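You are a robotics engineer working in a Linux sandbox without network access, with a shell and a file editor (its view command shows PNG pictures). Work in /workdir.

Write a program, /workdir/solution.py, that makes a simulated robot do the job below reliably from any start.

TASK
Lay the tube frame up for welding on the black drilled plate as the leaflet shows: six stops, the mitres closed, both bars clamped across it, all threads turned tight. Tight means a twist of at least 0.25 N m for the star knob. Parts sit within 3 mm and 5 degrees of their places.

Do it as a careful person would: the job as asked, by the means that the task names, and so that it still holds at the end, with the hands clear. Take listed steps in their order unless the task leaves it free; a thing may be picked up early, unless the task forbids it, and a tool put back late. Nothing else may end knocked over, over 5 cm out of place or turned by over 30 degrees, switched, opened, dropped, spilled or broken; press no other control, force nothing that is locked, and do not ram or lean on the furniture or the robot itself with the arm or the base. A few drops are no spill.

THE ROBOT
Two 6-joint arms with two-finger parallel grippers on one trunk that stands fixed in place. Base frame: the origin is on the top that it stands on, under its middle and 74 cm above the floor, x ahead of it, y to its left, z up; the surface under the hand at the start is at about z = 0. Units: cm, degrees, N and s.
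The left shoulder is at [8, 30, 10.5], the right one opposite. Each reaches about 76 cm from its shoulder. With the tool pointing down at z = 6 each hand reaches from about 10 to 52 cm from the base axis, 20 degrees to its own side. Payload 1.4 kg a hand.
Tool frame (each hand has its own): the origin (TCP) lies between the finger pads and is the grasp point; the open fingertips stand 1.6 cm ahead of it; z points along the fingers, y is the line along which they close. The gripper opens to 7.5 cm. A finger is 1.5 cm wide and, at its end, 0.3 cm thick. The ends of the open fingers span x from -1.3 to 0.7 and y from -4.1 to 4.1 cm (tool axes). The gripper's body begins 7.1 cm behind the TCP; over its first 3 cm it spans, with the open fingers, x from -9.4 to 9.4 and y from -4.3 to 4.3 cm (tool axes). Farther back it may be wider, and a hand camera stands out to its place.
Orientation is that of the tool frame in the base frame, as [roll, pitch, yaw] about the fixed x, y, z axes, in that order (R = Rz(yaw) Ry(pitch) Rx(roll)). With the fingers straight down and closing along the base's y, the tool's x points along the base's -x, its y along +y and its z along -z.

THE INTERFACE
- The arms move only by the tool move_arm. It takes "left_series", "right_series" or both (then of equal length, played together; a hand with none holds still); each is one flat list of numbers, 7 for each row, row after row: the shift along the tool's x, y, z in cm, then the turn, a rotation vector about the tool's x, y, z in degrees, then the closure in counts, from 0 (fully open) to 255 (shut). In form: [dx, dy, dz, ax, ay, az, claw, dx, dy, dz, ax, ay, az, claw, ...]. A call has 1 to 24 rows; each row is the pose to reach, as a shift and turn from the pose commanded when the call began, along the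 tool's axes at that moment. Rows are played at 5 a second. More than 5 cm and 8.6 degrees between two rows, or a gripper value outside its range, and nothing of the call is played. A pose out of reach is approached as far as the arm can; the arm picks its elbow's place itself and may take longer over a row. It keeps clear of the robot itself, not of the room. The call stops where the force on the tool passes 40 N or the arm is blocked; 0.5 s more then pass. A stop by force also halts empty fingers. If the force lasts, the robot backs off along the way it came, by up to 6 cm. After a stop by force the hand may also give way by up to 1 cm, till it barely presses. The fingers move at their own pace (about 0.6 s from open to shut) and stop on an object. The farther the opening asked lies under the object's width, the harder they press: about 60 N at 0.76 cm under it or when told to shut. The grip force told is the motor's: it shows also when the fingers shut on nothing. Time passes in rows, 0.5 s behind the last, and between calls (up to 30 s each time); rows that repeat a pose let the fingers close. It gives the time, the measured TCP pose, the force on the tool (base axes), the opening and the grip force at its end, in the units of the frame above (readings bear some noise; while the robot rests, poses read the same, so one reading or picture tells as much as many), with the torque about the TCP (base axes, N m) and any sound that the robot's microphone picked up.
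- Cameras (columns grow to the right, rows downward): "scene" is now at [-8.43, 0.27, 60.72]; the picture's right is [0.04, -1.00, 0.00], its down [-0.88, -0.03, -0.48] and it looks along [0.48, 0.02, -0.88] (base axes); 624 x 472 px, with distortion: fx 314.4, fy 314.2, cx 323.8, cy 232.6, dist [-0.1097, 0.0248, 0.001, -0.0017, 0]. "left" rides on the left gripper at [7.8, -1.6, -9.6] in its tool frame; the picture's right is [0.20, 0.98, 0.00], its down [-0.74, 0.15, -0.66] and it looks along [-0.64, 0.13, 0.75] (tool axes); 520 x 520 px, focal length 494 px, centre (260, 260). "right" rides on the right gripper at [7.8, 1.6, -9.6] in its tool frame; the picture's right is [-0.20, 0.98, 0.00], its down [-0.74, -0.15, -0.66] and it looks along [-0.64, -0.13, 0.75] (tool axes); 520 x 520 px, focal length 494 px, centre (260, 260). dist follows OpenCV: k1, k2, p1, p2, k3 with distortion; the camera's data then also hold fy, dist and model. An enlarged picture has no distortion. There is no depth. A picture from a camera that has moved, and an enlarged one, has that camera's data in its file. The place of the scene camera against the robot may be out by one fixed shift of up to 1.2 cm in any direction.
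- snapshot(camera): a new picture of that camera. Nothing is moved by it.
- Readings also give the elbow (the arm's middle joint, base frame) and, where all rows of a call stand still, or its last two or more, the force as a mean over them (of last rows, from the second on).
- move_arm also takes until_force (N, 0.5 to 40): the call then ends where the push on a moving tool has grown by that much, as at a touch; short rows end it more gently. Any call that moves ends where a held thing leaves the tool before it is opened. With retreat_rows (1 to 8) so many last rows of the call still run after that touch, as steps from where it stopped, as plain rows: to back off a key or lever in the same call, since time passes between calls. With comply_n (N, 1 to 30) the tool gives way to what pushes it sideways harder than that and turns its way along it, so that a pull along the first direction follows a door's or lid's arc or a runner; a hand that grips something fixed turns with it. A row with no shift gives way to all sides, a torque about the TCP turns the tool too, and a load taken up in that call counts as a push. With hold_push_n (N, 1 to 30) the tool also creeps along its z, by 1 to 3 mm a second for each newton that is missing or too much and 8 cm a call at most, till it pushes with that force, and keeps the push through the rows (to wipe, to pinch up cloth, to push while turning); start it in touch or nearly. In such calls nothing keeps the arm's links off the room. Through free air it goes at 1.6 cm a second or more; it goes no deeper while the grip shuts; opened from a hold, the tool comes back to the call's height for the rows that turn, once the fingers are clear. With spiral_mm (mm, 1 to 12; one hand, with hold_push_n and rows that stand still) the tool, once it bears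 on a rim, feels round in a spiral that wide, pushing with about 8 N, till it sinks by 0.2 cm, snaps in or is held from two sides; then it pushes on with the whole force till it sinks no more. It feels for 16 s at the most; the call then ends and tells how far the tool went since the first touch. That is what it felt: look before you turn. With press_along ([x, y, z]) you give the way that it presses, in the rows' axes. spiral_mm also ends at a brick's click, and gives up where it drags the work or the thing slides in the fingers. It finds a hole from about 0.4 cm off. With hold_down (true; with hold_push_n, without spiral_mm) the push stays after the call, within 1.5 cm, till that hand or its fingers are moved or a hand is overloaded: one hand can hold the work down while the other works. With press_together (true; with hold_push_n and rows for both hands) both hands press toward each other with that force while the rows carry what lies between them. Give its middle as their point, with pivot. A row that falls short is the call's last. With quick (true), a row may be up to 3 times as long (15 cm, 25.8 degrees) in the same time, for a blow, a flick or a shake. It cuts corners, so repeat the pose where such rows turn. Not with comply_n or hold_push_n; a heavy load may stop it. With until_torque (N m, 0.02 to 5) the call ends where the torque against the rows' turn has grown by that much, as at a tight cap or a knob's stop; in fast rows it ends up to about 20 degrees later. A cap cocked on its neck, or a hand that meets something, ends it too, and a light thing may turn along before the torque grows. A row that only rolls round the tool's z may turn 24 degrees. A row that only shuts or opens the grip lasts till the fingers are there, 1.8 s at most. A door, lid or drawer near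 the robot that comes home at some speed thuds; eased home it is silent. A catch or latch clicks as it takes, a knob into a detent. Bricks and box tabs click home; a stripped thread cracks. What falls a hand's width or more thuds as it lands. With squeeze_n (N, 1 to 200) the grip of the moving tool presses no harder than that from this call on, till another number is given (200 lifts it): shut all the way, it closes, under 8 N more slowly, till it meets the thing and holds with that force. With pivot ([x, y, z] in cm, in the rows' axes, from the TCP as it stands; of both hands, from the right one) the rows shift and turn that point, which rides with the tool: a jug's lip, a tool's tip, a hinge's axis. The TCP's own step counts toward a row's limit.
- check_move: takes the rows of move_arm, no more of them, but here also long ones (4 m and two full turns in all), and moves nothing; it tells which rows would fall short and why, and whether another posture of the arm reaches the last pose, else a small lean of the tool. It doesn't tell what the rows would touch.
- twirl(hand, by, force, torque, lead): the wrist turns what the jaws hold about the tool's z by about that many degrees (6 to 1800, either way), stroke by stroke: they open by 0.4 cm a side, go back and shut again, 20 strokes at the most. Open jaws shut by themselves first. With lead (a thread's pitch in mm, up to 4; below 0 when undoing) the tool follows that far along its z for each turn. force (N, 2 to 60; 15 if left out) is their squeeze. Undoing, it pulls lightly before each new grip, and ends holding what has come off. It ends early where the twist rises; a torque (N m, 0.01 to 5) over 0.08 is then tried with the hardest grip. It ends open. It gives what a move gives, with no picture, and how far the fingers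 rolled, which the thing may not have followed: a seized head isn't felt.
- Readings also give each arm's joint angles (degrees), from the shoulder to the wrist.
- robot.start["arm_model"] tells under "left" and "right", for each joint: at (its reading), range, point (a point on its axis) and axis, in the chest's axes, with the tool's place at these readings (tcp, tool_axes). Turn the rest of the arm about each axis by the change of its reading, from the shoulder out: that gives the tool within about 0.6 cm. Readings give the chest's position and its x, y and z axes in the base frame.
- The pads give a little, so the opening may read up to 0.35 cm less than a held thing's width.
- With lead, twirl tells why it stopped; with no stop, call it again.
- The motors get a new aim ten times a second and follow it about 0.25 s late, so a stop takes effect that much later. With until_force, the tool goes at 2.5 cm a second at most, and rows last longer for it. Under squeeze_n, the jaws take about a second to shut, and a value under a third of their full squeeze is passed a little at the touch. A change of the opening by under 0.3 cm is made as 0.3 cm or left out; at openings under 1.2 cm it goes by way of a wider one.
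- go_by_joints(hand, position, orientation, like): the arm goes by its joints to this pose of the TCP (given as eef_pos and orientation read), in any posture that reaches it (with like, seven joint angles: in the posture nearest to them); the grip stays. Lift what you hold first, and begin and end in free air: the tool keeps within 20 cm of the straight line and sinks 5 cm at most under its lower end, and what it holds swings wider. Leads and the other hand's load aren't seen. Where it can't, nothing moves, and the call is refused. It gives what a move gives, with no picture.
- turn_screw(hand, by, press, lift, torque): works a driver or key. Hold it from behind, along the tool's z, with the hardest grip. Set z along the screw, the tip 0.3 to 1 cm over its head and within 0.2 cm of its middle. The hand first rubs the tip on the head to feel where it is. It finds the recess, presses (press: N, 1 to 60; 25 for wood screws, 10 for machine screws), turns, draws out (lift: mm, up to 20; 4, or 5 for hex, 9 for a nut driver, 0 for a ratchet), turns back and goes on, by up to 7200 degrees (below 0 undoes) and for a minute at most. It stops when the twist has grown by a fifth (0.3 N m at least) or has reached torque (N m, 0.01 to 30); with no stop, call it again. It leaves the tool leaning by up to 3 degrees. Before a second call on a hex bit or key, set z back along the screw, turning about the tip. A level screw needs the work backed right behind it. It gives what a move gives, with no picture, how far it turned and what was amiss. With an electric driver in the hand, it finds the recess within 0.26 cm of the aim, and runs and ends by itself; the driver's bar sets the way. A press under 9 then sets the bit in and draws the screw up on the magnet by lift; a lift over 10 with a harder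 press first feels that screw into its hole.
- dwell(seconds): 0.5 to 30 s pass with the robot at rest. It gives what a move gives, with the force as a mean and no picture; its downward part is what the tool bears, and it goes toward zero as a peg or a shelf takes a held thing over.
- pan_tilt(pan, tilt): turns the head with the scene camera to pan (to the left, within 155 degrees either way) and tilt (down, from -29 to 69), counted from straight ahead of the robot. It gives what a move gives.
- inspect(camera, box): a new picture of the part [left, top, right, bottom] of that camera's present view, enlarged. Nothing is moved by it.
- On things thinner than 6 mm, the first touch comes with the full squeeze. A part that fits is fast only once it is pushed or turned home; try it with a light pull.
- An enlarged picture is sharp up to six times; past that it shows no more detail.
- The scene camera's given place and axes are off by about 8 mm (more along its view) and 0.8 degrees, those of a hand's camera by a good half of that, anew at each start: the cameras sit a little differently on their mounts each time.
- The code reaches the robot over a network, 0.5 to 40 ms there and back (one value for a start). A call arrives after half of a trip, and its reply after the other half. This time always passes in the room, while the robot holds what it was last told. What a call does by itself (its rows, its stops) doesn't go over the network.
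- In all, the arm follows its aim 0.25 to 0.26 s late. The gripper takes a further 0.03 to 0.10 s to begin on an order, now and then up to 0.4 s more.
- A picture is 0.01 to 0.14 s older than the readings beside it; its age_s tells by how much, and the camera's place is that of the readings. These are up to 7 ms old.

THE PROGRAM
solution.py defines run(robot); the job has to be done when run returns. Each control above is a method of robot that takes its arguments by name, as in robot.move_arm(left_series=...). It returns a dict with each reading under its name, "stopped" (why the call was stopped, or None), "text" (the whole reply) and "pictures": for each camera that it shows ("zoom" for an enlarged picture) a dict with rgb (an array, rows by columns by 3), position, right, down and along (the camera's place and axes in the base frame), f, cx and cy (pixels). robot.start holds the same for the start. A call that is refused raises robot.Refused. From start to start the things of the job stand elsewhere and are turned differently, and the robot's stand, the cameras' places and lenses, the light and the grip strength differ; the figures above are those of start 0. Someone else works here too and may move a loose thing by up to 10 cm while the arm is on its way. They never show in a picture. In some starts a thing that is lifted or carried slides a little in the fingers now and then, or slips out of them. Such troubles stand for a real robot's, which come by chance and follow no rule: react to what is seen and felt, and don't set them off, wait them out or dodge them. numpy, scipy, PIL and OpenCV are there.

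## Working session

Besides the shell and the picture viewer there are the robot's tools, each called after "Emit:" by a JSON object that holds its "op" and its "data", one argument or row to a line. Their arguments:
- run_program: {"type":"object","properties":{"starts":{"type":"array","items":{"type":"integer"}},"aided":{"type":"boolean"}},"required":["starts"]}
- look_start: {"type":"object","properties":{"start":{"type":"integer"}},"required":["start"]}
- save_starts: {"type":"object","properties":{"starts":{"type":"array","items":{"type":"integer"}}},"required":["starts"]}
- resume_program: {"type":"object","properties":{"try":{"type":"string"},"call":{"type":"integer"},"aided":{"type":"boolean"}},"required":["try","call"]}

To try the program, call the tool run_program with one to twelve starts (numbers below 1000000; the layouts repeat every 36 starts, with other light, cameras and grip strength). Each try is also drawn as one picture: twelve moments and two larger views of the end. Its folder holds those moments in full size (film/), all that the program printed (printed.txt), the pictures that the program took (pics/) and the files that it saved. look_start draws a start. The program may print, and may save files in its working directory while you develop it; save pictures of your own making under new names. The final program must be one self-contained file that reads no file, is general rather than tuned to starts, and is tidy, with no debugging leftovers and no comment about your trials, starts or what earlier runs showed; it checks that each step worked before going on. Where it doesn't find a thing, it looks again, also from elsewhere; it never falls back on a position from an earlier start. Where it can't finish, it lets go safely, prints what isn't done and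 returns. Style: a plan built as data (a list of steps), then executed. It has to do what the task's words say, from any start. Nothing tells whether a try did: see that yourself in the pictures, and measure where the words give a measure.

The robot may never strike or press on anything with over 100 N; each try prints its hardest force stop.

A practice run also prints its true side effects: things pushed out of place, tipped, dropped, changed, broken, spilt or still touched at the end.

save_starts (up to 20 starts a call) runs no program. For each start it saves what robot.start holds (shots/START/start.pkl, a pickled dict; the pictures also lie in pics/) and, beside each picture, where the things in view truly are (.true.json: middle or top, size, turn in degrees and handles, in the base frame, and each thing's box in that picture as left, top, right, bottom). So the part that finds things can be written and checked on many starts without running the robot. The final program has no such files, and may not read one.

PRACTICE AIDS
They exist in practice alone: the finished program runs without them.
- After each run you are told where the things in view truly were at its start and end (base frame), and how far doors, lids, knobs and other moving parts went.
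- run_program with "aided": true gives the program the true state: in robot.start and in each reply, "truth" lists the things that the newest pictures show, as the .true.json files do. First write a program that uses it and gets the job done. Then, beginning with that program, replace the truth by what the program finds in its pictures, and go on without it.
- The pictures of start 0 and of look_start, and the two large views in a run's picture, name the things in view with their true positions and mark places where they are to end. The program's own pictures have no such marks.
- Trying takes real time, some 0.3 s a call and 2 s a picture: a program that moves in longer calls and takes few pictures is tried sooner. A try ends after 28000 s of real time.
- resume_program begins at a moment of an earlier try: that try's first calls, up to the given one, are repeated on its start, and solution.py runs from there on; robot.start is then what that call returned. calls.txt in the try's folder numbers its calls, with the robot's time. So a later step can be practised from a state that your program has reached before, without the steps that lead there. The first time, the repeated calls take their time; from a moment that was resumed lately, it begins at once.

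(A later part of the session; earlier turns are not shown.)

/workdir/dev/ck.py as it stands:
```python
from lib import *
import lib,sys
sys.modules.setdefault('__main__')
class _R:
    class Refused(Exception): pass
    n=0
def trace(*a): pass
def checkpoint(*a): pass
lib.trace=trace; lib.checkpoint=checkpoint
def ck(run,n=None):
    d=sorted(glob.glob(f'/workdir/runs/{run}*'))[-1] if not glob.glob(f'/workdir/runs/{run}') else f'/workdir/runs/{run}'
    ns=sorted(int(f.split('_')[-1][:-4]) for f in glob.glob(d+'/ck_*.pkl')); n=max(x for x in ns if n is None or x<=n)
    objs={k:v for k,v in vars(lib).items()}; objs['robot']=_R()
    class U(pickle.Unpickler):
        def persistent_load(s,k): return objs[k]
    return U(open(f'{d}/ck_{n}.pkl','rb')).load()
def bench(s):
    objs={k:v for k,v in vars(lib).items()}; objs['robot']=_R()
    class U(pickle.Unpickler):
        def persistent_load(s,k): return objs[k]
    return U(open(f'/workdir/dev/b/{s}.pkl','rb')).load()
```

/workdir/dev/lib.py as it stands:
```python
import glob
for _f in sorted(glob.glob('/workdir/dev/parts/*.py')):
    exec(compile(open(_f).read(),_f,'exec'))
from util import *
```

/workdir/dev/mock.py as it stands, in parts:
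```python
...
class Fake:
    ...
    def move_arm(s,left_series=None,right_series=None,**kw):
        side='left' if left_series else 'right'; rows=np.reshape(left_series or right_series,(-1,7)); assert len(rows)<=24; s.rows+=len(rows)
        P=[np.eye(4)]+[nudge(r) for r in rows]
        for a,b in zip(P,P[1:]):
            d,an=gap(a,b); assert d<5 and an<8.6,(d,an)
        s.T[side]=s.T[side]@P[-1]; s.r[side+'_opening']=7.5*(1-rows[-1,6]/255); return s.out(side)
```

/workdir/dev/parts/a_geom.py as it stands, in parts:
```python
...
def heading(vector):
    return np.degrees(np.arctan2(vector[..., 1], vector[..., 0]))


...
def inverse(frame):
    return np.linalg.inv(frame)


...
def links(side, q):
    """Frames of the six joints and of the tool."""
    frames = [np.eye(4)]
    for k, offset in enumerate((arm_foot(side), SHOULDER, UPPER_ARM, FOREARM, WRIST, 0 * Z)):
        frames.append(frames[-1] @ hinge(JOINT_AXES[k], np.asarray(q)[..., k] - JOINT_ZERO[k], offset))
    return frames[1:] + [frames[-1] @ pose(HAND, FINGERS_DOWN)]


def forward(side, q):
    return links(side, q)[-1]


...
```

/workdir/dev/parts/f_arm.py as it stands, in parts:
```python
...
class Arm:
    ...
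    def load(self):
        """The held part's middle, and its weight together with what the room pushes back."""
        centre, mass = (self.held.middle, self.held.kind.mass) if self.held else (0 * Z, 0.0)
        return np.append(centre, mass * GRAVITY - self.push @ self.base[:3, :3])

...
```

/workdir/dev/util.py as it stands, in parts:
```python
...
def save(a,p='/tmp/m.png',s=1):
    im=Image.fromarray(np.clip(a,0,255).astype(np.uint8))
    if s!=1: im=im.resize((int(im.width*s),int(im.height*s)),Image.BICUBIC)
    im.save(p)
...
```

View /workdir/runs/041_start19/film.png

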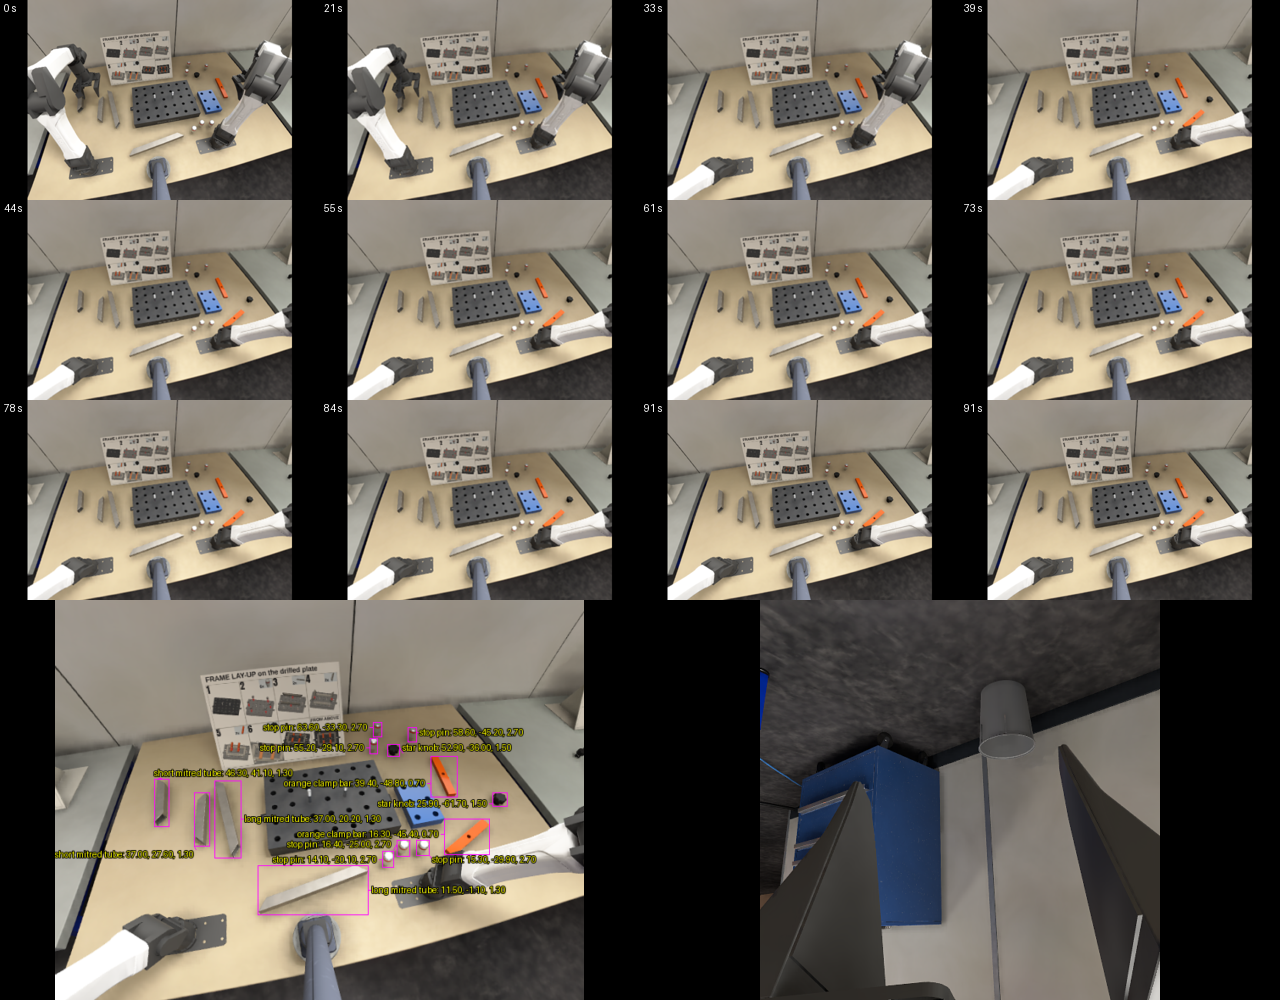

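```bash
cd /workdir/dev; cat > /tmp/a.py <<'E'
import sys; sys.path.insert(0,'/workdir/dev')
from ck import *
np.set_printoptions(precision=1,suppress=True,linewidth=170)
for r in ['041_start19',[x.split('/')[-1] for x in sorted(glob.glob('/workdir/runs/0[23]*_start19'))][0]]:
    L=pickle.load(open(f'/workdir/runs/{r}/lags.pkl','rb')); print(r)
    for l in L[:6]: print(l['side'],l['q0'],l['orders'][-1],l['q'],len(l['orders']),forward(l['side'],l['q'])[:3,3])
E
OMP_NUM_THREADS=1 python3 /tmp/a.py; ls -d ../runs/*_start19; sed -n 120,292p parts/a_geom.py; cat parts/c_plate.py
```

```text
041_start19
left [-0.4 25.3 77.2 78.7 -0.4  0.5] [40.6  0.2 44.  73.6 19.3  7.7] [40.6  0.2 45.4 73.3 19.   7.4] 16 [28.4 55.6 43.2]
left [40.6  0.2 45.4 73.3 19.   7.4] [88.6 -1.1 29.8 70.3 12.1  2.6] [88.6 -1.5 31.7 70.  12.6  2.9] 9 [ 3.3 61.1 52.6]
left [88.6 -1.5 31.7 70.  12.6  2.9] [146.3  40.7  29.5  59.6  -0.4  -0.4] [146.3  40.1  29.9  59.6  -0.4  -0.2] 21 [-40.3  61.   26.1]
left [146.3  40.1  29.9  59.6  -0.4  -0.2] [146.3  40.1  29.9  59.6  -0.4  -0.2] [146.2  40.   29.4  59.9  -0.3  -0.1] 2 [-40.2  61.   26.3]
left [146.2  40.   29.4  59.9  -0.3  -0.1] [146.2  40.   29.4  59.9  -0.3  -0.1] [146.2  40.   29.3  59.9  -0.3  -0.1] 2 [-40.2  61.   26.4]
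left [146.2  40.   29.3  59.9  -0.3  -0.1] [146.2  40.   29.3  59.9  -0.3  -0.1] [146.2  40.   29.3  59.9  -0.3  -0.1] 2 [-40.2  61.   26.3]
029_start19
left [-0.4 25.3 77.2 78.7 -0.4  0.5] [ 75.3  34.3  44.9  64.3  -9.7 -57.5] [ 75.2  33.9  45.   64.4  -9.5 -57.1] 23 [18.5 80.8 22. ]
left [ 75.2  33.9  45.   64.4  -9.5 -57.1] [146.3  40.7  29.5  59.6   0.4   0.4] [146.1  40.   30.5  59.1   0.3   0.3] 22 [-40.3  61.1  25.8]
right [-49.4   3.7  99.1  77.4  -0.3  49.8] [-146.3   40.7   29.5   59.6    0.4   -0.4] [-146.2   41.7   29.    60.9    0.2   -0.2] 30 [-40.3 -61.1  24.7]
../runs/029_start19
../runs/041_start19
    """Robust Gauss-Newton fit of parameters that are believed within spread of zero; also gives their certainty."""
    value, spread = np.array(start, float), np.asarray(spread, float)
    for _ in range(rounds):
        error = residual(value)
        slope = np.stack([(residual(value + 1e-3 * axis) - error) / 1e-3 for axis in np.eye(len(value))], 1)
        weight = 1 / (scale ** 2 + error ** 2) / (1 + (error / (3 * scale)) ** 2)
        certainty = slope.T @ (slope * weight[:, None]) + np.diag(spread ** -2.0)
        step = np.linalg.solve(certainty, slope.T @ (weight * error) + value / spread ** 2)
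        value -= step
        if np.abs(step).max() < 1e-3:
            break
    return value, certainty


# ---------------------------------------------------------------- solids
# A solid is convex and is kept as its outward planes; a slab is given by its eight corners.


def slab(xs, ys, zs, top_xs=None, top_ys=None):
    """Corners of a box, whose face at the second z may have other spans."""
    spans = ((xs, ys), (top_xs or xs, top_ys or ys))
    return np.array([[[(x, y, z) for x in span[0]] for y in span[1]] for z, span in zip(zs, spans)], float)


def skin_of(corners, spacing):
    """Points all over a slab's faces."""
    counts = [math.ceil(np.linalg.norm(np.diff(corners, axis=k), axis=3).max() / spacing) + 1 for k in range(3)]
    shares = [np.stack([1 - share, share], 1) for share in (np.linspace(0, 1, count) for count in counts)]
    outer = np.ones(counts, bool)
    outer[1:-1, 1:-1, 1:-1] = False
    return np.einsum("ia,jb,kc,abcd->ijkd", *shares, corners)[outer]


def solid(corners):
    return np.unique(ConvexHull(np.reshape(corners, (-1, 3))).equations.round(5), axis=0)


def post(radius, low, high):
    return solid([ring(radius * 1.035, z, 12) for z in (low, high)])


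def moved(planes, frame):
    return planes @ inverse(frame)


def distance_to(solids, points):
    """Distance of each point from the nearest solid, negative inside; a little short near corners and far off."""
    flat = np.reshape(points, (-1, 3)).T.astype(np.float32)
    nearest = np.full(flat.shape[1], 99.0, np.float32)
    for planes in solids:
        planes = planes.astype(np.float32)
        few = planes if len(planes) < 10 else planes[[*planes[:, :3].argmax(0), *planes[:, :3].argmin(0)]]
        distance = (few[:, :3] @ flat + few[:, 3:]).max(0)
        if few is not planes:
            close = distance < np.minimum(nearest, 5)
            distance[close] = (planes[:, :3] @ flat[:, close] + planes[:, 3:]).max(0)
        nearest = np.minimum(nearest, distance)
    return nearest.reshape(np.shape(points)[:-1])


def in_batches(function, rows, size):
    """The function's results for all the rows, worked out for so many at a time to spare memory."""
    return np.concatenate([function(rows[first:first + size]) for first in range(0, len(rows), size)])


def screened(solids, points, eye, margin):
    """Which points lie behind a solid, grown by margin, as seen from the eye."""
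    hidden, columns = np.zeros(len(points), bool), np.vstack([np.transpose(points), np.ones(len(points))])
    for planes in solids:
        start, end = planes @ columns - margin, planes[:, :3] @ eye + planes[:, 3] - margin
        near = np.flatnonzero((start[end > 0] <= 0).all(0))
        if len(near):
            rate = end[:, None] - start[:, near]
            cross = -start[:, near] / np.where(np.abs(rate) < 1e-9, 1e-9, rate)
            first, last = np.where(rate <= -1e-9, cross, 0).max(0), np.where(rate > -1e-9, cross, 1).min(0)
            hidden[near] |= first.clip(0) < last.clip(None, 1)
    return hidden


# ---------------------------------------------------------------- kinematics
# Joints: pan, shoulder, elbow, wrist, swing, roll, counted alike on both arms.

SIDES = {"left": 1, "right": -1}
ARM_FOOT = np.array([6.0, 30.0, 0.0])
SHOULDER = np.array([2.0, 0.0, 10.5])
UPPER_ARM = np.array([0.0, 0.0, 26.4])
FOREARM = np.array([24.5, 0.0, 6.0])
WRIST = np.array([0.0, 0.0, -7.4])
HAND = np.array([-4.4, 0.0, -16.63])
FINGERS_DOWN = np.diag([-1.0, 1.0, -1.0])
JOINT_AXES = (2, 1, 1, 1, 0, 2)
JOINT_ZERO = (0, 0, 90, 90, 0, 0)
JOINT_LOW = np.array([-148.0, -88.0, 20.0, -88.0, -88.0, -118.0])
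JOINT_HIGH = np.array([148.0, 118.0, 175.0, 88.0, 88.0, 118.0])
LINK_MASSES = [(1, 1.47, (0, 0, 13)), (2, 0.98, (12, 0, 5)), (3, 0.47, (0, 0, -5)), (4, 0.4, (0, 0, 0)),
               (5, 0.8, (0.5, 0, -5))]
LINK_SLABS = [slab((-4, 5), (-4, 4), (0, 13.5)),
              slab((-3.5, 3.5), (-3.5, 3.5), (-3, 29.5), None, (-5, 5)),
              slab((-3.5, 27), (-3.7, 3.7), (2, 9.5)),
              slab((-3.5, 9.5), (-3.5, 3.5), (-11, 3.5), (-3.5, 4))]
GRAVITY = -9.81 * Z
FINGER_TIP = 1.6
FULL_OPENING = 7.5


def arm_foot(side):
    return ARM_FOOT * (1, SIDES[side], 1)


def links(side, q):
    """Frames of the six joints and of the tool."""
    frames = [np.eye(4)]
    for k, offset in enumerate((arm_foot(side), SHOULDER, UPPER_ARM, FOREARM, WRIST, 0 * Z)):
        frames.append(frames[-1] @ hinge(JOINT_AXES[k], np.asarray(q)[..., k] - JOINT_ZERO[k], offset))
    return frames[1:] + [frames[-1] @ pose(HAND, FINGERS_DOWN)]


def forward(side, q):
    return links(side, q)[-1]


def joints_for(side, tool):
    """Joint angles for tool poses, elbow up; not a number where the arm is too short."""
    hand = tool @ inverse(pose(HAND, FINGERS_DOWN))
    centre = hand[..., :3, 3] - arm_foot(side)
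    pan = heading(centre)
    local = hinge(2, -pan) @ hand
    pitch = np.arctan2(local[..., 0, 2], local[..., 2, 2])
    swing = -np.arcsin(np.clip(local[..., 1, 2], -1, 1))
    roll = np.arctan2(local[..., 1, 0], local[..., 1, 1])
    out = np.hypot(centre[..., 0], centre[..., 1]) - WRIST[2] * np.sin(pitch) - SHOULDER[0]
    up = centre[..., 2] - WRIST[2] * np.cos(pitch) - SHOULDER[2]
    upper, fore = norm(UPPER_ARM), norm(FOREARM)
    cosine = (out * out + up * up - upper * upper - fore * fore) / (2 * upper * fore)
    bend = np.arccos(np.where(np.abs(cosine) > 1, np.nan, cosine))
    shoulder = np.arctan2(out, up) - np.arctan2(fore * np.sin(bend), upper + fore * cosine)
    elbow = bend + math.atan2(FOREARM[2], FOREARM[0])
    return np.degrees(np.stack([np.radians(pan), shoulder, elbow, pitch + np.pi - shoulder - elbow, swing, roll], -1))


def joint_room(q):
    """Degrees left to the nearest joint limit."""
    return np.nan_to_num(np.minimum(q - JOINT_LOW, JOINT_HIGH - q).min(-1), nan=-90.0)


def torques_of(frames, link, centre, force):
    """Torques (N m) that a force on a point of one link puts on the joints."""
    point = (frames[link][..., :3, :3] @ np.asarray(centre, float)[..., None])[..., 0] + frames[link][..., :3, 3]
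    return np.stack([(np.cross(point - frame[..., :3, 3], force) * frame[..., :3, axis]).sum(-1) * (k <= link) / 100
                     for k, (frame, axis) in enumerate(zip(frames, JOINT_AXES))], -1)


def joint_loads(side, q, load):
    """Torques from the arm's weight and from a load: a point in the tool frame and the force on it."""
    frames = links(side, q)
    return (sum(torques_of(frames, link, centre, mass * GRAVITY) for link, mass, centre in LINK_MASSES)
            + torques_of(frames, 6, load[..., :3], load[..., 3:]))


def tool_pose(position, yaw, lean=0.0):
    """Fingers down, the hand camera looking toward yaw, the fingertips leaning that way."""
    return pose(position, turn(Z * yaw) @ turn(Y * -lean) @ FINGERS_DOWN)


def hand_slabs(opening):
    """The two fingers, the rails, the motor and the camera, in the tool frame."""
    inner = opening / 2
    rails = max(4.3, inner + 2.4)
    return [slab((-0.5, 0.7), (s * inner, s * (inner + 0.35)), (FINGER_TIP, -4.3),
                 (-9.4, 0.7), (s * inner, s * (inner + 2.0))) for s in (-1, 1)] + [
        slab((-9.4, 0.7), (-rails, rails), (-8.5, -4.3)),
        slab((-7.4, -1.4), (-3, 3), (-20, -8.5)),
        slab((-1.4, 9.6), (-3, 3), (-12.6, -9.2))]

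# ---------------------------------------------------------------- the plate
# Plate frame: origin on the table under the plate's middle, y along its long side.

PLATE_TOP = 4.5
PLATE_HALF = np.array([12.5, 17.5])
STUD_TOP = 9.5
PITCH = 5.0
HOLE_RADIUS = 0.8
STUDS = [(0.0, -5.0), (0.0, 5.0)]
HOLES = np.array([(PITCH * i, PITCH * j, PLATE_TOP) for i in range(-2, 3) for j in range(-3, 4)
                  if (PITCH * i, PITCH * j) not in STUDS])


def rough_plate(view):
    """Pose of the plate in the view's frame, from the grid of dark holes, and how well it shows."""
    density, low = 3.0, np.array([5.0, -75.0])
    pixels = view.project(level_grid(low, (65, 75), PLATE_TOP, density))
    shade = np.log(sample(view.grey, pixels) + 6)
    inner = cv2.filter2D(shade, -1, disc(0.5 * density) / disc(0.5 * density).sum())
    around = [np.roll(inner, np.round(step[:2]).astype(int), (0, 1)) for step in ring(1.6 * density, 0, 8)]
    holes = np.clip(np.sort(around, 0)[1] - inner, 0, 0.6) * view.holds(pixels)
    holes = cv2.GaussianBlur(holes.astype(np.float32), (0, 0), 1.0)
    best = (0.0, None)
    for yaw in np.arange(-24, 24.1, 1.0):
        steps = np.round(apply(flat_pose(0, 0, 0, yaw), HOLES)[:, :2] * density).astype(int)
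        votes = sum(np.roll(holes, -step, (0, 1)) for step in steps) / len(steps)
        cell = np.unravel_index(votes.argmax(), votes.shape)
        if votes[cell] > best[0]:
            best = (float(votes[cell]), flat_pose(*(low + np.array(cell) / density), 0, yaw))
    return best[1], best[0]


def dark_spots(view):
    """Middles of the round black spots that could be holes; the view's frame is the plate's."""
    size = int(min(view.scale_at(view.on_level(np.array([view.width / 2, view.height * 0.2]), PLATE_TOP)), 45) * 2.2) | 1
    smooth = cv2.GaussianBlur(view.grey, (0, 0), max(0.6, size / 60))
    ground = cv2.morphologyEx(smooth, cv2.MORPH_CLOSE, np.ones((size, size), np.uint8))
    spots = []
    for share in (0.3, 0.45, 0.6):
        mask = (smooth < share * np.minimum(ground, 110)).astype(np.uint8)
        for outline in cv2.findContours(mask, cv2.RETR_LIST, cv2.CHAIN_APPROX_NONE)[0]:
            outline = outline[:, 0].astype(float)
            if len(outline) < 10 or not view.holds(outline, 1).all():
                continue
            flat = view.on_level(outline, PLATE_TOP)[:, :2].astype(np.float32)
            middle, sides, _ = cv2.fitEllipse(flat * 100)
            sides = np.array(sides) / 100
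            fill = cv2.contourArea(flat) / (np.pi / 4 * sides.prod() + 1e-9)
            if 1.0 < sides.min() and sides.max() < 2.3 and sides.max() < 1.5 * sides.min() and abs(fill - 1) < 0.08:
                pixel = view.project(np.append(np.array(middle) / 100, PLATE_TOP))
                if all(norm(pixel - other) > 5 for other in spots):
                    spots.append(pixel)
    return np.array(spots).reshape(-1, 2)


def match_holes(view, anchor, spread, empty):
    """Camera pose that lays the hole grid on the dark spots; it turns about the anchor point."""
    spots = dark_spots(view)
    if len(spots) < 3:
        return None
    pivot, first = pose(anchor), view.frame

    def camera(step):
        return pivot @ nudge(step) @ inverse(pivot) @ first

    seen = view.on_level(spots, PLATE_TOP)
    ground = np.median(sample(view.colour, view.project((seen[:, None] + ring(1.5, 0, 6)).reshape(-1, 3))), 0)
    order = np.argsort(np.linalg.norm(seen - anchor, axis=1))
    starts = [np.zeros(3)]
    for point in seen[order[:3]]:
        starts += [hole - point for hole in empty if norm(hole - point) < 1.5 + 3 * spread[0]]
    best = (0.0, None)
    for shift in starts:
        step = np.append(shift, (0, 0, 0))
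        for count, gate in ((3, 1.6), (5, 1.4), (8, 1.0), (40, 0.7), (40, 0.3)):
            view.frame = camera(step)
            apart = np.linalg.norm(view.on_level(spots[order[:count]], PLATE_TOP)[:, None] - empty, axis=2)
            close = apart.min(1) < gate
            pixels, holes = spots[order[:count]][close], empty[apart.argmin(1)][close]
            if len(holes):
                step, _ = solve(lambda s: (view.project(holes, camera(s)) - pixels).ravel(), step, spread, 4 * gate, 4)
        expected = view.project(empty, camera(step))
        bright = view.holds(expected) & (sample(view.colour, expected)[:, 0] > 1.4 * ground[0])
        score = len(holes) - bright.sum() - 0.1 * ((step / spread) ** 2).sum()
        if len(holes) >= 3 and score > best[0]:
            best = (score, camera(step))
    view.frame = first
    return best[1]


def fit_holes(view, anchor, spread, empty=HOLES, rough=True):
    """Moves the view's camera so that the rims of the holes fit; gives the count of holes that bear it out."""
    first, pivot = view.frame, pose(anchor)
    matched = match_holes(view, anchor, spread, empty) if rough else first
    if matched is None:
        return 0
    change = inverse(pivot) @ matched @ inverse(first) @ pivot
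    step = np.append(change[:3, 3], turn_vector(change))

    def camera(s):
        return pivot @ nudge(s) @ inverse(pivot) @ first

    rim = ring(HOLE_RADIUS, 0, 20)
    points = (empty[:, None] + rim).reshape(-1, 3)
    ahead = (empty[:, None] + rim + 0.01 * np.cross(Z, rim)).reshape(-1, 3)
    middles = np.repeat(empty, len(rim), 0)
    facing = -unit(points - matched[:3, 3])[:, 2] > 0.3
    step = np.append(step, 0.0)
    for reach, scale in ((5, 1.5), (3, 0.6), (2, 0.4)):
        frame = camera(step[:6])
        pixels = view.project(points, frame)
        normals = normals_of(pixels, view.project(ahead, frame), view.project(middles, frame))
        offset, found = find_edges(view.grey, pixels, normals, reach, 1, 2.0)
        dark, light = (sample(view.grey, pixels + normals * (offset[:, None] + d)) for d in (-2.5, 2.5))
        found &= view.holds(pixels, reach + 3) & facing & (dark < 0.6 * light)
        found &= np.repeat(found.reshape(len(empty), -1).mean(1) > 0.45, len(rim))
        if found.sum() < 30:
            return 0
        target, normal, used = (pixels + normals * offset[:, None])[found], normals[found], points[found]

        def residual(s):
            return ((view.project(used, camera(s[:6])) - target) * normal).sum(1) + s[6]

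        step, view.certainty = solve(residual, step, np.append(spread, 0.5), scale)
    good = np.zeros(len(points), bool)
    good[found] = np.abs(residual(step)) < 0.9
    view.frame, view.misfit = camera(step[:6]), float(np.median(np.abs(residual(step))))
    view.bias = step[6]
    return int((good.reshape(len(empty), -1).mean(1) > 0.5).sum())
```

```bash
cd /workdir/dev; cat > /tmp/a.py <<'E'
import sys; sys.path.insert(0,'/workdir/dev')
from ck import *
np.set_printoptions(precision=1,suppress=True,linewidth=170)
r='041_start19'
L=pickle.load(open(f'/workdir/runs/{r}/lags.pkl','rb')); print(r)
for l in L[:12]: print(l['side'],l['q0'],l['orders'][-1],l['q'],len(l['orders']),forward(l['side'],l['q'])[:3,3],l['by'])
E
OMP_NUM_THREADS=1 python3 /tmp/a.py; sed -n 12,26p ../runs/041_start19/calls.txt | cut -c1-200; ls ../runs/041_start19 ../runs/041_start19/film ../runs/041_start19/pics | head -70; cat parts/e_find.py
```

```text
041_start19
left [-0.4 25.3 77.2 78.7 -0.4  0.5] [40.6  0.2 44.  73.6 19.3  7.7] [40.6  0.2 45.4 73.3 19.   7.4] 16 [28.4 55.6 43.2] ['swing', 'travel']
left [40.6  0.2 45.4 73.3 19.   7.4] [88.6 -1.1 29.8 70.3 12.1  2.6] [88.6 -1.5 31.7 70.  12.6  2.9] 9 [ 3.3 61.1 52.6] ['swing', 'travel']
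left [88.6 -1.5 31.7 70.  12.6  2.9] [146.3  40.7  29.5  59.6  -0.4  -0.4] [146.3  40.1  29.9  59.6  -0.4  -0.2] 21 [-40.3  61.   26.1] ['swing', 'travel']
left [146.3  40.1  29.9  59.6  -0.4  -0.2] [146.3  40.1  29.9  59.6  -0.4  -0.2] [146.2  40.   29.4  59.9  -0.3  -0.1] 2 [-40.2  61.   26.3] ['free_hands', 'recover']
left [146.2  40.   29.4  59.9  -0.3  -0.1] [146.2  40.   29.4  59.9  -0.3  -0.1] [146.2  40.   29.3  59.9  -0.3  -0.1] 2 [-40.2  61.   26.4] ['free_hands', 'recover']
left [146.2  40.   29.3  59.9  -0.3  -0.1] [146.2  40.   29.3  59.9  -0.3  -0.1] [146.2  40.   29.3  59.9  -0.3  -0.1] 2 [-40.2  61.   26.3] ['free_hands', 'recover']
left [146.2  40.   29.3  59.9  -0.3  -0.1] [146.2  40.   29.3  59.9  -0.3  -0.1] [146.2  40.   29.3  59.9  -0.3  -0.1] 2 [-40.2  61.   26.4] ['free_hands', 'recover']
left [146.2  40.   29.3  59.9  -0.3  -0.1] [146.2  40.   29.3  59.9  -0.3  -0.1] [146.2  40.   29.3  59.9  -0.3  -0.1] 2 [-40.2  61.   26.4] ['free_hands', 'recover']
left [146.2  40.   29.3  59.9  -0.3  -0.1] [146.2  40.   29.3  59.9  -0.3  -0.1] [146.2  40.   29.3  59.9  -0.3  -0.1] 2 [-40.2  61.   26.4] ['free_hands', 'recover']
left [146.2  40.   29.3  59.9  -0.3  -0.1] [146.2  40.   29.3  59.9  -0.3  -0.1] [146.2  40.   29.3  59.9  -0.3  -0.1] 2 [-40.2  61.   26.4] ['free_hands', 'recover']
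left [146.2  40.   29.3  59.9  -0.3  -0.1] [146.2  40.   29.3  59.9  -0.3  -0.1] [146.2  40.   29.3  59.9  -0.3  -0.1] 2 [-40.2  61.   26.4] ['free_hands', 'recover']
left [146.2  40.   29.3  59.9  -0.3  -0.1] [146.2  40.   29.3  59.9  -0.3  -0.1] [146.2  40.   29.3  59.9  -0.3  -0.1] 2 [-40.2  61.   26.4] ['free_hands', 'recover']
12 0.4 s inspect
13 21.2 s go_by_joints
14 25.0 s move_arm
15 27.3 s move_arm
16 32.0 s move_arm
17 32.8 s go_by_joints
18 38.7 s move_arm
19 39.4 s go_by_joints
20 40.3 s move_arm
21 41.0 s go_by_joints
22 42.5 s move_arm
23 43.2 s go_by_joints
24 44.1 s move_arm
25 44.8 s go_by_joints
26 46.2 s move_arm
../runs/041_start19:
calls.txt
ck_74.pkl
cks.txt
film
film.png
lags.pkl
pics
printed.txt
solution.py
tr
trace.txt

../runs/041_start19/film:
00_0s.png
01_21s.png
02_33s.png
03_39s.png
04_44s.png
05_55s.png
06_61s.png
07_73s.png
08_78s.png
09_84s.png
10_91s.png
11_91s.png

../runs/041_start19/pics:
000_left.json
000_left.png
000_right.json
000_right.png
000_scene.json
000_scene.png
001_zoom.json
001_zoom.png
002_zoom.json
002_zoom.png
003_zoom.json
003_zoom.png
004_zoom.json
004_zoom.png
005_zoom.json
005_zoom.png
006_zoom.json
006_zoom.png
007_zoom.json
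007_zoom.png
008_zoom.json
008_zoom.png
009_zoom.json
009_zoom.png
010_zoom.json
010_zoom.png
011_zoom.json
011_zoom.png
012_zoom.json
012_zoom.png
088_scene.json
088_scene.png


# ---------------------------------------------------------------- finding things

ZONE_LOW, ZONE_HIGH = np.array([-42.0, -63.0]), np.array([40.0, 63.0])
LEAFLET_HALF = 21.1
LEAFLET_RISE = np.array([13.6, 0.0, 26.4])


def peaks_of(score, floor, apart, most):
    """Cells of the highest scores over floor, some way apart."""
    top = (score > floor) & (score >= cv2.dilate(score, np.ones((2 * apart + 1,) * 2, np.uint8)))
    cells = np.argwhere(top)
    return cells[np.argsort(-score[top])[:most]]


def on_plate(points, margin=0.0):
    return (np.abs(np.asarray(points)[..., :2]) < PLATE_HALF + margin).all(-1)


def flat_guesses(kind, view, level):
    """Poses where a patch of the size and colour of the kind's top lies at that level."""
    density = 2.5
    low, high = (ZONE_LOW, ZONE_HIGH) if level == 0 else (-PLATE_HALF - 8, PLATE_HALF + 8)
    grid = level_grid(low, high, level + kind.size[2], density)
    shown = view.shows(grid.reshape(-1, 3)).reshape(grid.shape[:2])
    colour = view.likeness(steel_likeness if kind is PIN else kind.likeness, view.project(grid)) * shown
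    layers = np.dstack([colour, shown]).astype(np.float32)
    along, across = kind.size[0] / 2 - 0.4, kind.size[1] / 2 - 0.3
    cells = level_grid((-along - across - 2,) * 2, (along + across + 2,) * 2, 0, density)
    cells -= cells[len(cells) // 2, len(cells) // 2]
    best, turned = np.zeros(shown.shape, np.float32), np.zeros(shown.shape)
    for yaw in np.arange(0, 180, 3.0) if kind.oblong else [0.0]:
        local = np.abs(cells @ turn(Z * yaw))
        outside = np.maximum(local[..., 0] - along, local[..., 1] - across)
        inner, outer = (cv2.filter2D(layers, -1, (zone / zone.sum()).astype(np.float32))
                        for zone in (outside < 0, (outside > 0.7) & (outside < 1.6)))
        score = inner[..., 0] / np.maximum(inner[..., 1], 0.6) - 0.7 * (outer[..., 0] + 0.1) / (outer[..., 1] + 0.1)
        turned[score > best] = yaw
        best = np.maximum(best, score)
    spins = (0, 17, 34) if kind is KNOB else (0, 180) if kind in (LONG_TUBE, SHORT_TUBE) else (0,)
    return [flat_pose(*grid[tuple(cell)][:2], level, turned[tuple(cell)] + spin)
            for cell in peaks_of(best, 0.2, 3, 16) if on_plate(grid[tuple(cell)]) == (level > 0) for spin in spins]


def red_spots(view):
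    """Pixels of the red patches that could be a pin's ring."""
    red = in_batches(lambda rows: red_likeness(rows, view.table.mean((0, 1))).astype(np.float32), view.colour, 100)
    red = cv2.GaussianBlur(red, (0, 0), 1.0)
    _, _, stats, middles = cv2.connectedComponentsWithStats(cv2.dilate((red > 0.25).astype(np.uint8), np.ones((3, 3))))
    middles, areas = middles[1:], stats[1:, cv2.CC_STAT_AREA]
    points = view.on_level(middles, 4.5)
    scales = np.array([view.scale_at(point) for point in points])
    inside = ((points[:, :2] > ZONE_LOW) & (points[:, :2] < ZONE_HIGH)).all(1)
    return middles[inside & (areas > 0.12 * scales ** 2) & (areas < 7 * scales ** 2) & view.shows(points)]


def stands(pin):
    """Whether a pin at the height of the holes is in one."""
    return abs(pin.frame[2, 3] - PLATE_TOP + PIN_SHANK) > 1 or np.linalg.norm((HOLES - pin.frame[:3, 3])[:, :2], axis=1).min() < 0.35


def pin_at(pixel, view):
    """The pin, standing, leaning or lying, that best explains a red patch."""
    levels = [0.0] + [PLATE_TOP, PLATE_TOP - PIN_SHANK] * bool(on_plate(view.on_level(pixel, PLATE_TOP + 2), 2))

    def attempt(level, tilt, toward):
        rotation = turn(Z * toward) @ turn(Y * tilt)
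        foot = level + (1.2 if tilt == 90 else 0.7 * math.sin(math.radians(tilt)))
        band = view.on_level(pixel, foot + 4.5 * rotation[2, 2])
        part = slide_part(Part(PIN, pose(band - 4.5 * rotation[:, 2], rotation)), view, 1.5)
        swing = (0.1, 0.1, 0.1) if tilt == 0 else (0.1, 0.1, 12) if tilt == 90 else (12, 12, 0.1)
        return fit_part(part, [view], (0.5, 0.5, 0.05, *swing), pose(part.middle) if tilt == 90 else None)

    best = max(filter(stands, (attempt(level, 0, 0) for level in levels)), key=lambda part: part.merit)
    if best.support < 0.75:
        others = [attempt(level, tilt, toward) for level in levels[:2] for tilt, count in ((20, 8), (45, 8), (90, 18))
                  for toward in np.arange(count) * 360 / count]
        best = max([best] + others, key=lambda part: part.merit - 0.07 * (part.tilt > 3))
    return best


def overlap(first, second):
    """Whether two parts would take up the same room."""
    core = apply(first.frame, first.kind.middle + np.outer(np.linspace(-0.3, 0.3, 7), first.kind.size * (1, 0, 0)))
    return distance_to(second.solids, core).min() < 0.3


def clash(first, second, view):
    """Whether two parts would take up the same room, or are one part seen at two distances."""
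    tops = [view.project(apply(part.frame, 1.7 * part.kind.middle)) for part in (first, second)]
    twins = first.kind is second.kind and norm(tops[0] - tops[1]) < view.scale_at(first.middle)
    return twins or overlap(first, second) or overlap(second, first)


def part_at(kind, frame, view):
    """The part of this kind, lying flat, that fits best near a guessed frame."""
    part = Part(kind, frame)
    for window, reaches in ((1.6, (0.45, 0.3)), (2.4 * kind.oblong, (0.3, 0.15, 0.08))):
        part = slide_part(part, view, window) if window else part
        part = fit_part(part, [view], (0.5, 0.5, 0.03, 0.1, 0.1, 12), reaches=reaches)
    return part


def surest(found, known, view):
    """The best of all that clash, the surest first."""
    kept = []
    for part in sorted(found, key=lambda part: -part.merit):
        if not any(clash(part, other, view) for other in [*known, *kept]):
            kept.append(part)
    return kept


def find_parts(view, kinds, known):
    """Parts of these kinds that the view shows besides the known ones."""
    found = []
    if PIN in kinds:
        taken = [view.project(apply(part.frame, 4.5 * Z)) for part in known if part.kind is PIN]
        found += [pin_at(pixel, view) for pixel in red_spots(view)
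                  if all(norm(pixel - other) > 1.5 * view.scale_at(view.on_level(pixel, 4.5)) for other in taken)]
    found += [part_at(kind, frame, view) for kind in kinds for level in (0.0, PLATE_TOP) for frame in flat_guesses(kind, view, level)
              if not any(overlap(Part(kind, frame), part) for part in known)]
    found += [part_at(part.kind, part.frame @ hinge(2, spin), view) for part in surest(found, known, view)
              if part.kind.oblong and part.merit < 0.65 and part.colour > 0.6 for spin in (-8, -4, 4, 8)]
    return [part for part in surest(found, known, view)
            if part.merit > (0.3 if part.kind in (BAR, BLOCK) and part.colour > 0.85 else 0.6 if part.kind is KNOB else 0.45)]


def find_leaflet(view):
    """Solid of the leaflet's stand, from where its lower corners part from the table."""
    rise = unit(LEAFLET_RISE)
    border = [(Y * y, -rise) for y in np.linspace(-20, 20, 15)]
    border += [(Y * sign * LEAFLET_HALF + rise * up, Y * sign) for sign in (-1, 1) for up in np.linspace(0.7, 9, 8)]
    inner, outer = (np.array([point + way * step for point, way in border]) for step in (-0.4, 0.4))
    places = level_grid((12, -16), (28, 16), 0, 2.5).reshape(-1, 1, 3)
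    best = (-1.0, None)
    for yaw in np.arange(-24, 24.1, 1.5):
        paper, beside = (view.likeness(steel_likeness, view.project(places + points @ turn(Z * -yaw))) for points in (inner, outer))
        score = (paper * (1 - beside)).mean(1)
        if score.max() > best[0]:
            best = (score.max(), flat_pose(*places[score.argmax(), 0], yaw))
    stand = slab((-0.3, 19.5), (-LEAFLET_HALF - 0.3, LEAFLET_HALF + 0.3), (0, 27), (LEAFLET_RISE[0] - 0.3, 19.5))
    return moved(solid(stand), best[1])


def plate_solids():
    return [solid(slab((-12.5, 12.5), (-17.5, 17.5), (0, PLATE_TOP))), solid(slab((-1.6, 1.6), (-20, 20), (0, 1.0))),
            *(moved(post(0.5, PLATE_TOP, STUD_TOP), pose((*stud, 0))) for stud in STUDS)]


def stand_solids(base):
    """The plates under the arms, and the head's foot and mast."""
    pieces = [slab((-4, 4), (-10, 10), (0, 0.5)) + arm_foot(side) for side in SIDES]
    pieces += [[ring(5.5, 0, 12), ring(4.2, 9, 12)], [ring(2.8, 8, 12), ring(2.8, 55, 12) - 14 * X]]
    return [moved(solid(corners), base) for corners in pieces]


def base_from(view):
    """The robot's base frame in the plate's, from a scene view whose camera has been fitted."""
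    yaw = heading((view.frame @ inverse(view.told))[:, 0])
    return flat_pose(*(view.frame[:3, 3] - turn(Z * yaw) @ view.told[:3, 3])[:2], 0, yaw)
```

```bash
cd /workdir/dev; cat > /tmp/a.py <<'E'
import sys; sys.path.insert(0,'/workdir/dev')
from ck import *
np.set_printoptions(precision=1,suppress=True,linewidth=170)
b=ck('041_start19',74)
a=b.arms['right']; print(a.q,forward('right',a.q)[:3,3],[f[:3,3] for f in links('right',a.q)],a.reply['right_force'],a.reply['text'])
print(inverse(b.base)[:3,3], heading(inverse(b.base)[:,0]))
E
OMP_NUM_THREADS=1 python3 /tmp/a.py; python3 - <<'E'
from PIL import Image
ims=[Image.open(f'/workdir/runs/041_start19/pics/{n}.png').convert('RGB') for n in ('000_scene','088_scene')]
W=sum(i.width for i in ims); m=Image.new('RGB',(W,472)); x=0
for i in ims: m.paste(i,(x,0)); x+=i.width
m.resize((W*4//3,472*4//3)).save('/tmp/m.png')
E
```

```text
[-126.9   33.6   41.4   64.6    0.7    9.8] [-25.1 -70.5  23.6] [array([  6., -30.,   0.]), array([  4.8, -31.6,  10.5]), array([ -4. , -43.3,  32.5]), array([-17.2, -61. ,  44.7]), array([-20.1, -64.8,  39. ]), array([-20.1, -64.8,  39. ]), array([-25.1, -70.5,  23.6])] [-1.3, -1.0, 1.1] t: 91.5
left_eef_pos: [-40.13, 61.02, 26.56]
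left_orientation: [-179.9, 51.0, -34.1]
left_force: [2.6, -2.1, -1.4]
left_mean force: [1.73, -1.06, -1.59]
left_moment: [0.02, 0.03, 0.0]
left_opening: 7.5
left_grasp_force: 0.1
left_joint angles: [-146.2, 40.0, 0.0, 29.0, 60.1, 89.7, -0.1]
left_elbow: [-9.78, 40.61, 30.69]
right_eef_pos: [-25.05, -70.48, 23.57]
right_orientation: [-172.4, 39.9, 65.9]
right_force: [-1.3, -1.0, 1.1]
right_mean force: [-0.6, -0.64, 0.86]
right_moment: [0.03, -0.01, 0.03]
right_opening: 7.5
right_grasp_force: 0.1
right_joint angles: [-126.9, 33.6, 0.0, 41.4, 64.6, 89.3, -9.8]
right_elbow: [-4.01, -43.29, 32.52]
right joints allow a turn about the tool's z of: [130.0, -110.0]
chest position: [-0.02, -0.01, 10.52]
chest axes: [[1.0, 0.0, 0.0], [0.0, 1.0, 0.0], [0.0, 0.0, 1.0]]
head pan, tilt: [-12.1, 53.4]
stops so far: 15
stopped in row 2 (right hand): the arm was blocked; the commanded pose is now the measured one
[ 35.3 -10.6   0. ] -0.7440867969930067
```

View /tmp/m.png

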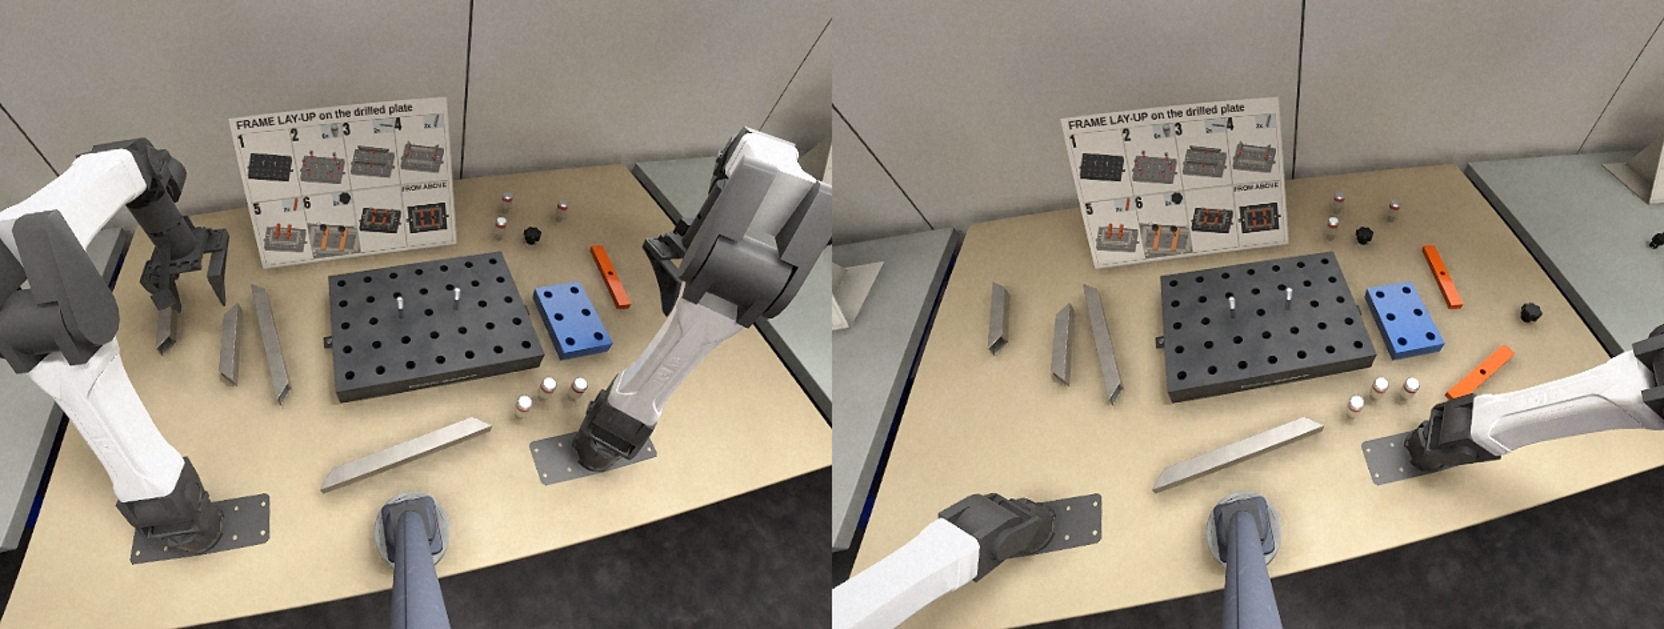

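```bash
cd /workdir/dev; cat > /workdir/solution.py <<'E'
def show(tag,r):
    print(tag,r['t'],r['right_eef_pos'],r['right_orientation'],r['right_joint angles'],r['right_force'],r['right_moment'],r.get('stopped'),[l for l in r['text'].split('\n') if not l.startswith(('t:','left_','right_','chest','head','truth'))])
def run(robot):
    r=robot.start; show('start',r)
    show('dwell',robot.dwell(seconds=1))
    show('still2',robot.move_arm(right_series=[0,0,0,0,0,0,0]*2))
    show('still5',robot.move_arm(right_series=[0,0,0,0,0,0,0]*5))
    print(robot.check_move(right_series=[0,2,0,0,0,0,0])['text'])
    for d in ([0,2,0],[0,-2,0],[0,0,-2],[2,0,0],[-2,0,0]):
        show(str(d),robot.move_arm(right_series=(d+[0,0,0,0])*2))
    robot.snapshot(camera='right'); robot.pan_tilt(pan=-105,tilt=30); robot.snapshot(camera='scene')
E
```

```text
(no output)
```

Emit:
{"op": "resume_program", "data": {
  "try": "041_start19",
  "call": 18
}}

```text
start 19: the program ran to its end; ended at 51 s after 12 calls; force stops 0; side effects: none; picture: runs/042_start19/film.png
truly, at the start (base frame, cm): stop pin middle [58.6, -45.2, 2.7], turned 126.0 degrees; stop pin middle [14.1, -20.1, 2.7], turned 83.0 degrees; stop pin middle [16.4, -25.0, 2.7], turned 61.0 degrees; stop pin middle [63.6, -33.3, 2.7], turned 97.0 degrees; stop pin middle [15.3, -29.9, 2.7], turned -140.0 degrees; stop pin middle [55.2, -29.1, 2.7], turned 58.0 degrees; long mitred tube middle [11.5, -1.1, 1.3], turned -80.0 degrees; long mitred tube middle [37.0, 20.2, 1.3], turned -167.0 degrees; short mitred tube middle [37.0, 27.6, 1.3], turned 2.0 degrees; short mitred tube middle [46.3, 41.1, 1.3], turned -172.0 degrees; orange clamp bar middle [39.4, -48.8, 0.7], turned -96.0 degrees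; orange clamp bar middle [16.3, -45.4, 0.7], turned -157.0 degrees; star knob middle [52.9, -36.0, 1.5], turned 95.0 degrees; star knob middle [25.9, -61.7, 1.5], turned 115.0 degrees; frame leaflet middle [64.9, 1.6, 13.3], turned -91.0 degrees
truly, at the end (base frame, cm): long mitred tube middle [37.0, 20.2, 1.3], turned -167.0 degrees; short mitred tube middle [37.0, 27.6, 1.3], turned 2.0 degrees; short mitred tube middle [46.3, 41.1, 1.3], turned -172.0 degrees; orange clamp bar middle [39.4, -48.8, 0.7], turned -96.0 degrees; orange clamp bar middle [16.3, -45.4, 0.7], turned -157.0 degrees; star knob middle [25.9, -61.7, 1.5], turned 115.0 degrees
3.6, 0.0, 41.2, 64.6, 89.3, -9.8] [-1.0, -0.8, 2.5] [0.02, 0.01, 0.03] None ['stops so far: 1']
still2 41.1 [-25.11, -70.47, 23.62] [-172.3, 40.0, 65.9] [-126.9, 33.6, 0.0, 41.2, 64.6, 89.3, -9.8] [-0.8, -1.0, 2.0] [0.01, 0.0, 0.01] None ["right joints allow a turn about the tool's z of: [130.0, -110.0]", 'stops so far: 1']
still5 42.6 [-25.11, -70.47, 23.61] [-172.3, 40.0, 65.9] [-126.9, 33.6, 0.0, 41.2, 64.6, 89.3, -9.8] [-0.6, -1.8, 2.1] [0.05, 0.0, -0.01] None ["right joints allow a turn about the tool's z of: [130.0, -110.0]", 'stops so far: 1']
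every row is in reach
[0, 2, 0] 44.1 [-23.57, -71.4, 22.86] [-172.5, 39.4, 66.0] [-124.6, 32.5, 0.0, 44.6, 62.8, 90.7, -8.2] [0.0, 0.2, 1.4] [0.02, -0.02, 0.0] stopped in row 2 (right hand): the arm was blocked; the commanded pose is now the measured one ["right joints allow a turn about the tool's z of: [130.0, -110.0]", 'stops so far: 2', 'stopped in row 2 (right hand): the arm was blocked; the commanded pose is now the measured one']
[0, -2, 0] 45.5 [-25.15, -70.52, 23.39] [-172.3, 39.8, 65.8] [-126.9, 33.6, 0.0, 41.7, 64.2, 89.5, -9.7] [-0.8, 0.1, 0.3] [0.01, -0.01, -0.02] stopped in row 2 (right hand): the arm was blocked; the commanded pose is now the measured one ["right joints allow a turn about the tool's z of: [130.0, -110.0]", 'stops so far: 3', 'stopped in row 2 (right hand): the arm was blocked; the commanded pose is now the measured one']
[0, 0, -2] 46.9 [-24.52, -69.63, 23.75] [-172.6, 38.6, 65.7] [-126.9, 32.6, 0.0, 41.7, 66.5, 89.5, -9.8] [-0.2, 0.4, -1.4] [0.01, 0.01, 0.0] stopped in row 2 (right hand): the arm was blocked; the commanded pose is now the measured one ["right joints allow a turn about the tool's z of: [130.0, -110.0]", 'stops so far: 4', 'stopped in row 2 (right hand): the arm was blocked; the commanded pose is now the measured one']
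[2, 0, 0] 48.4 [-23.73, -68.23, 21.43] [-172.9, 37.3, 65.4] [-127.2, 25.6, 0.0, 57.9, 58.6, 89.4, -10.0] [0.4, 0.8, 0.8] [0.01, -0.03, 0.03] stopped in row 2 (right hand): the arm was blocked; the commanded pose is now the measured one ["right joints allow a turn about the tool's z of: [130.0, -110.0]", 'stops so far: 5', 'stopped in row 2 (right hand): the arm was blocked; the commanded pose is now the measured one']
[-2, 0, 0] 49.3 [-24.4, -69.61, 23.35] [-172.6, 38.4, 65.7] [-126.8, 31.9, 0.0, 43.9, 65.3, 89.6, -9.8] [-1.5, -2.4, 2.0] [0.0, -0.01, 0.04] None ["right joints allow a turn about the tool's z of: [130.0, -110.0]", 'stops so far: 5']
```

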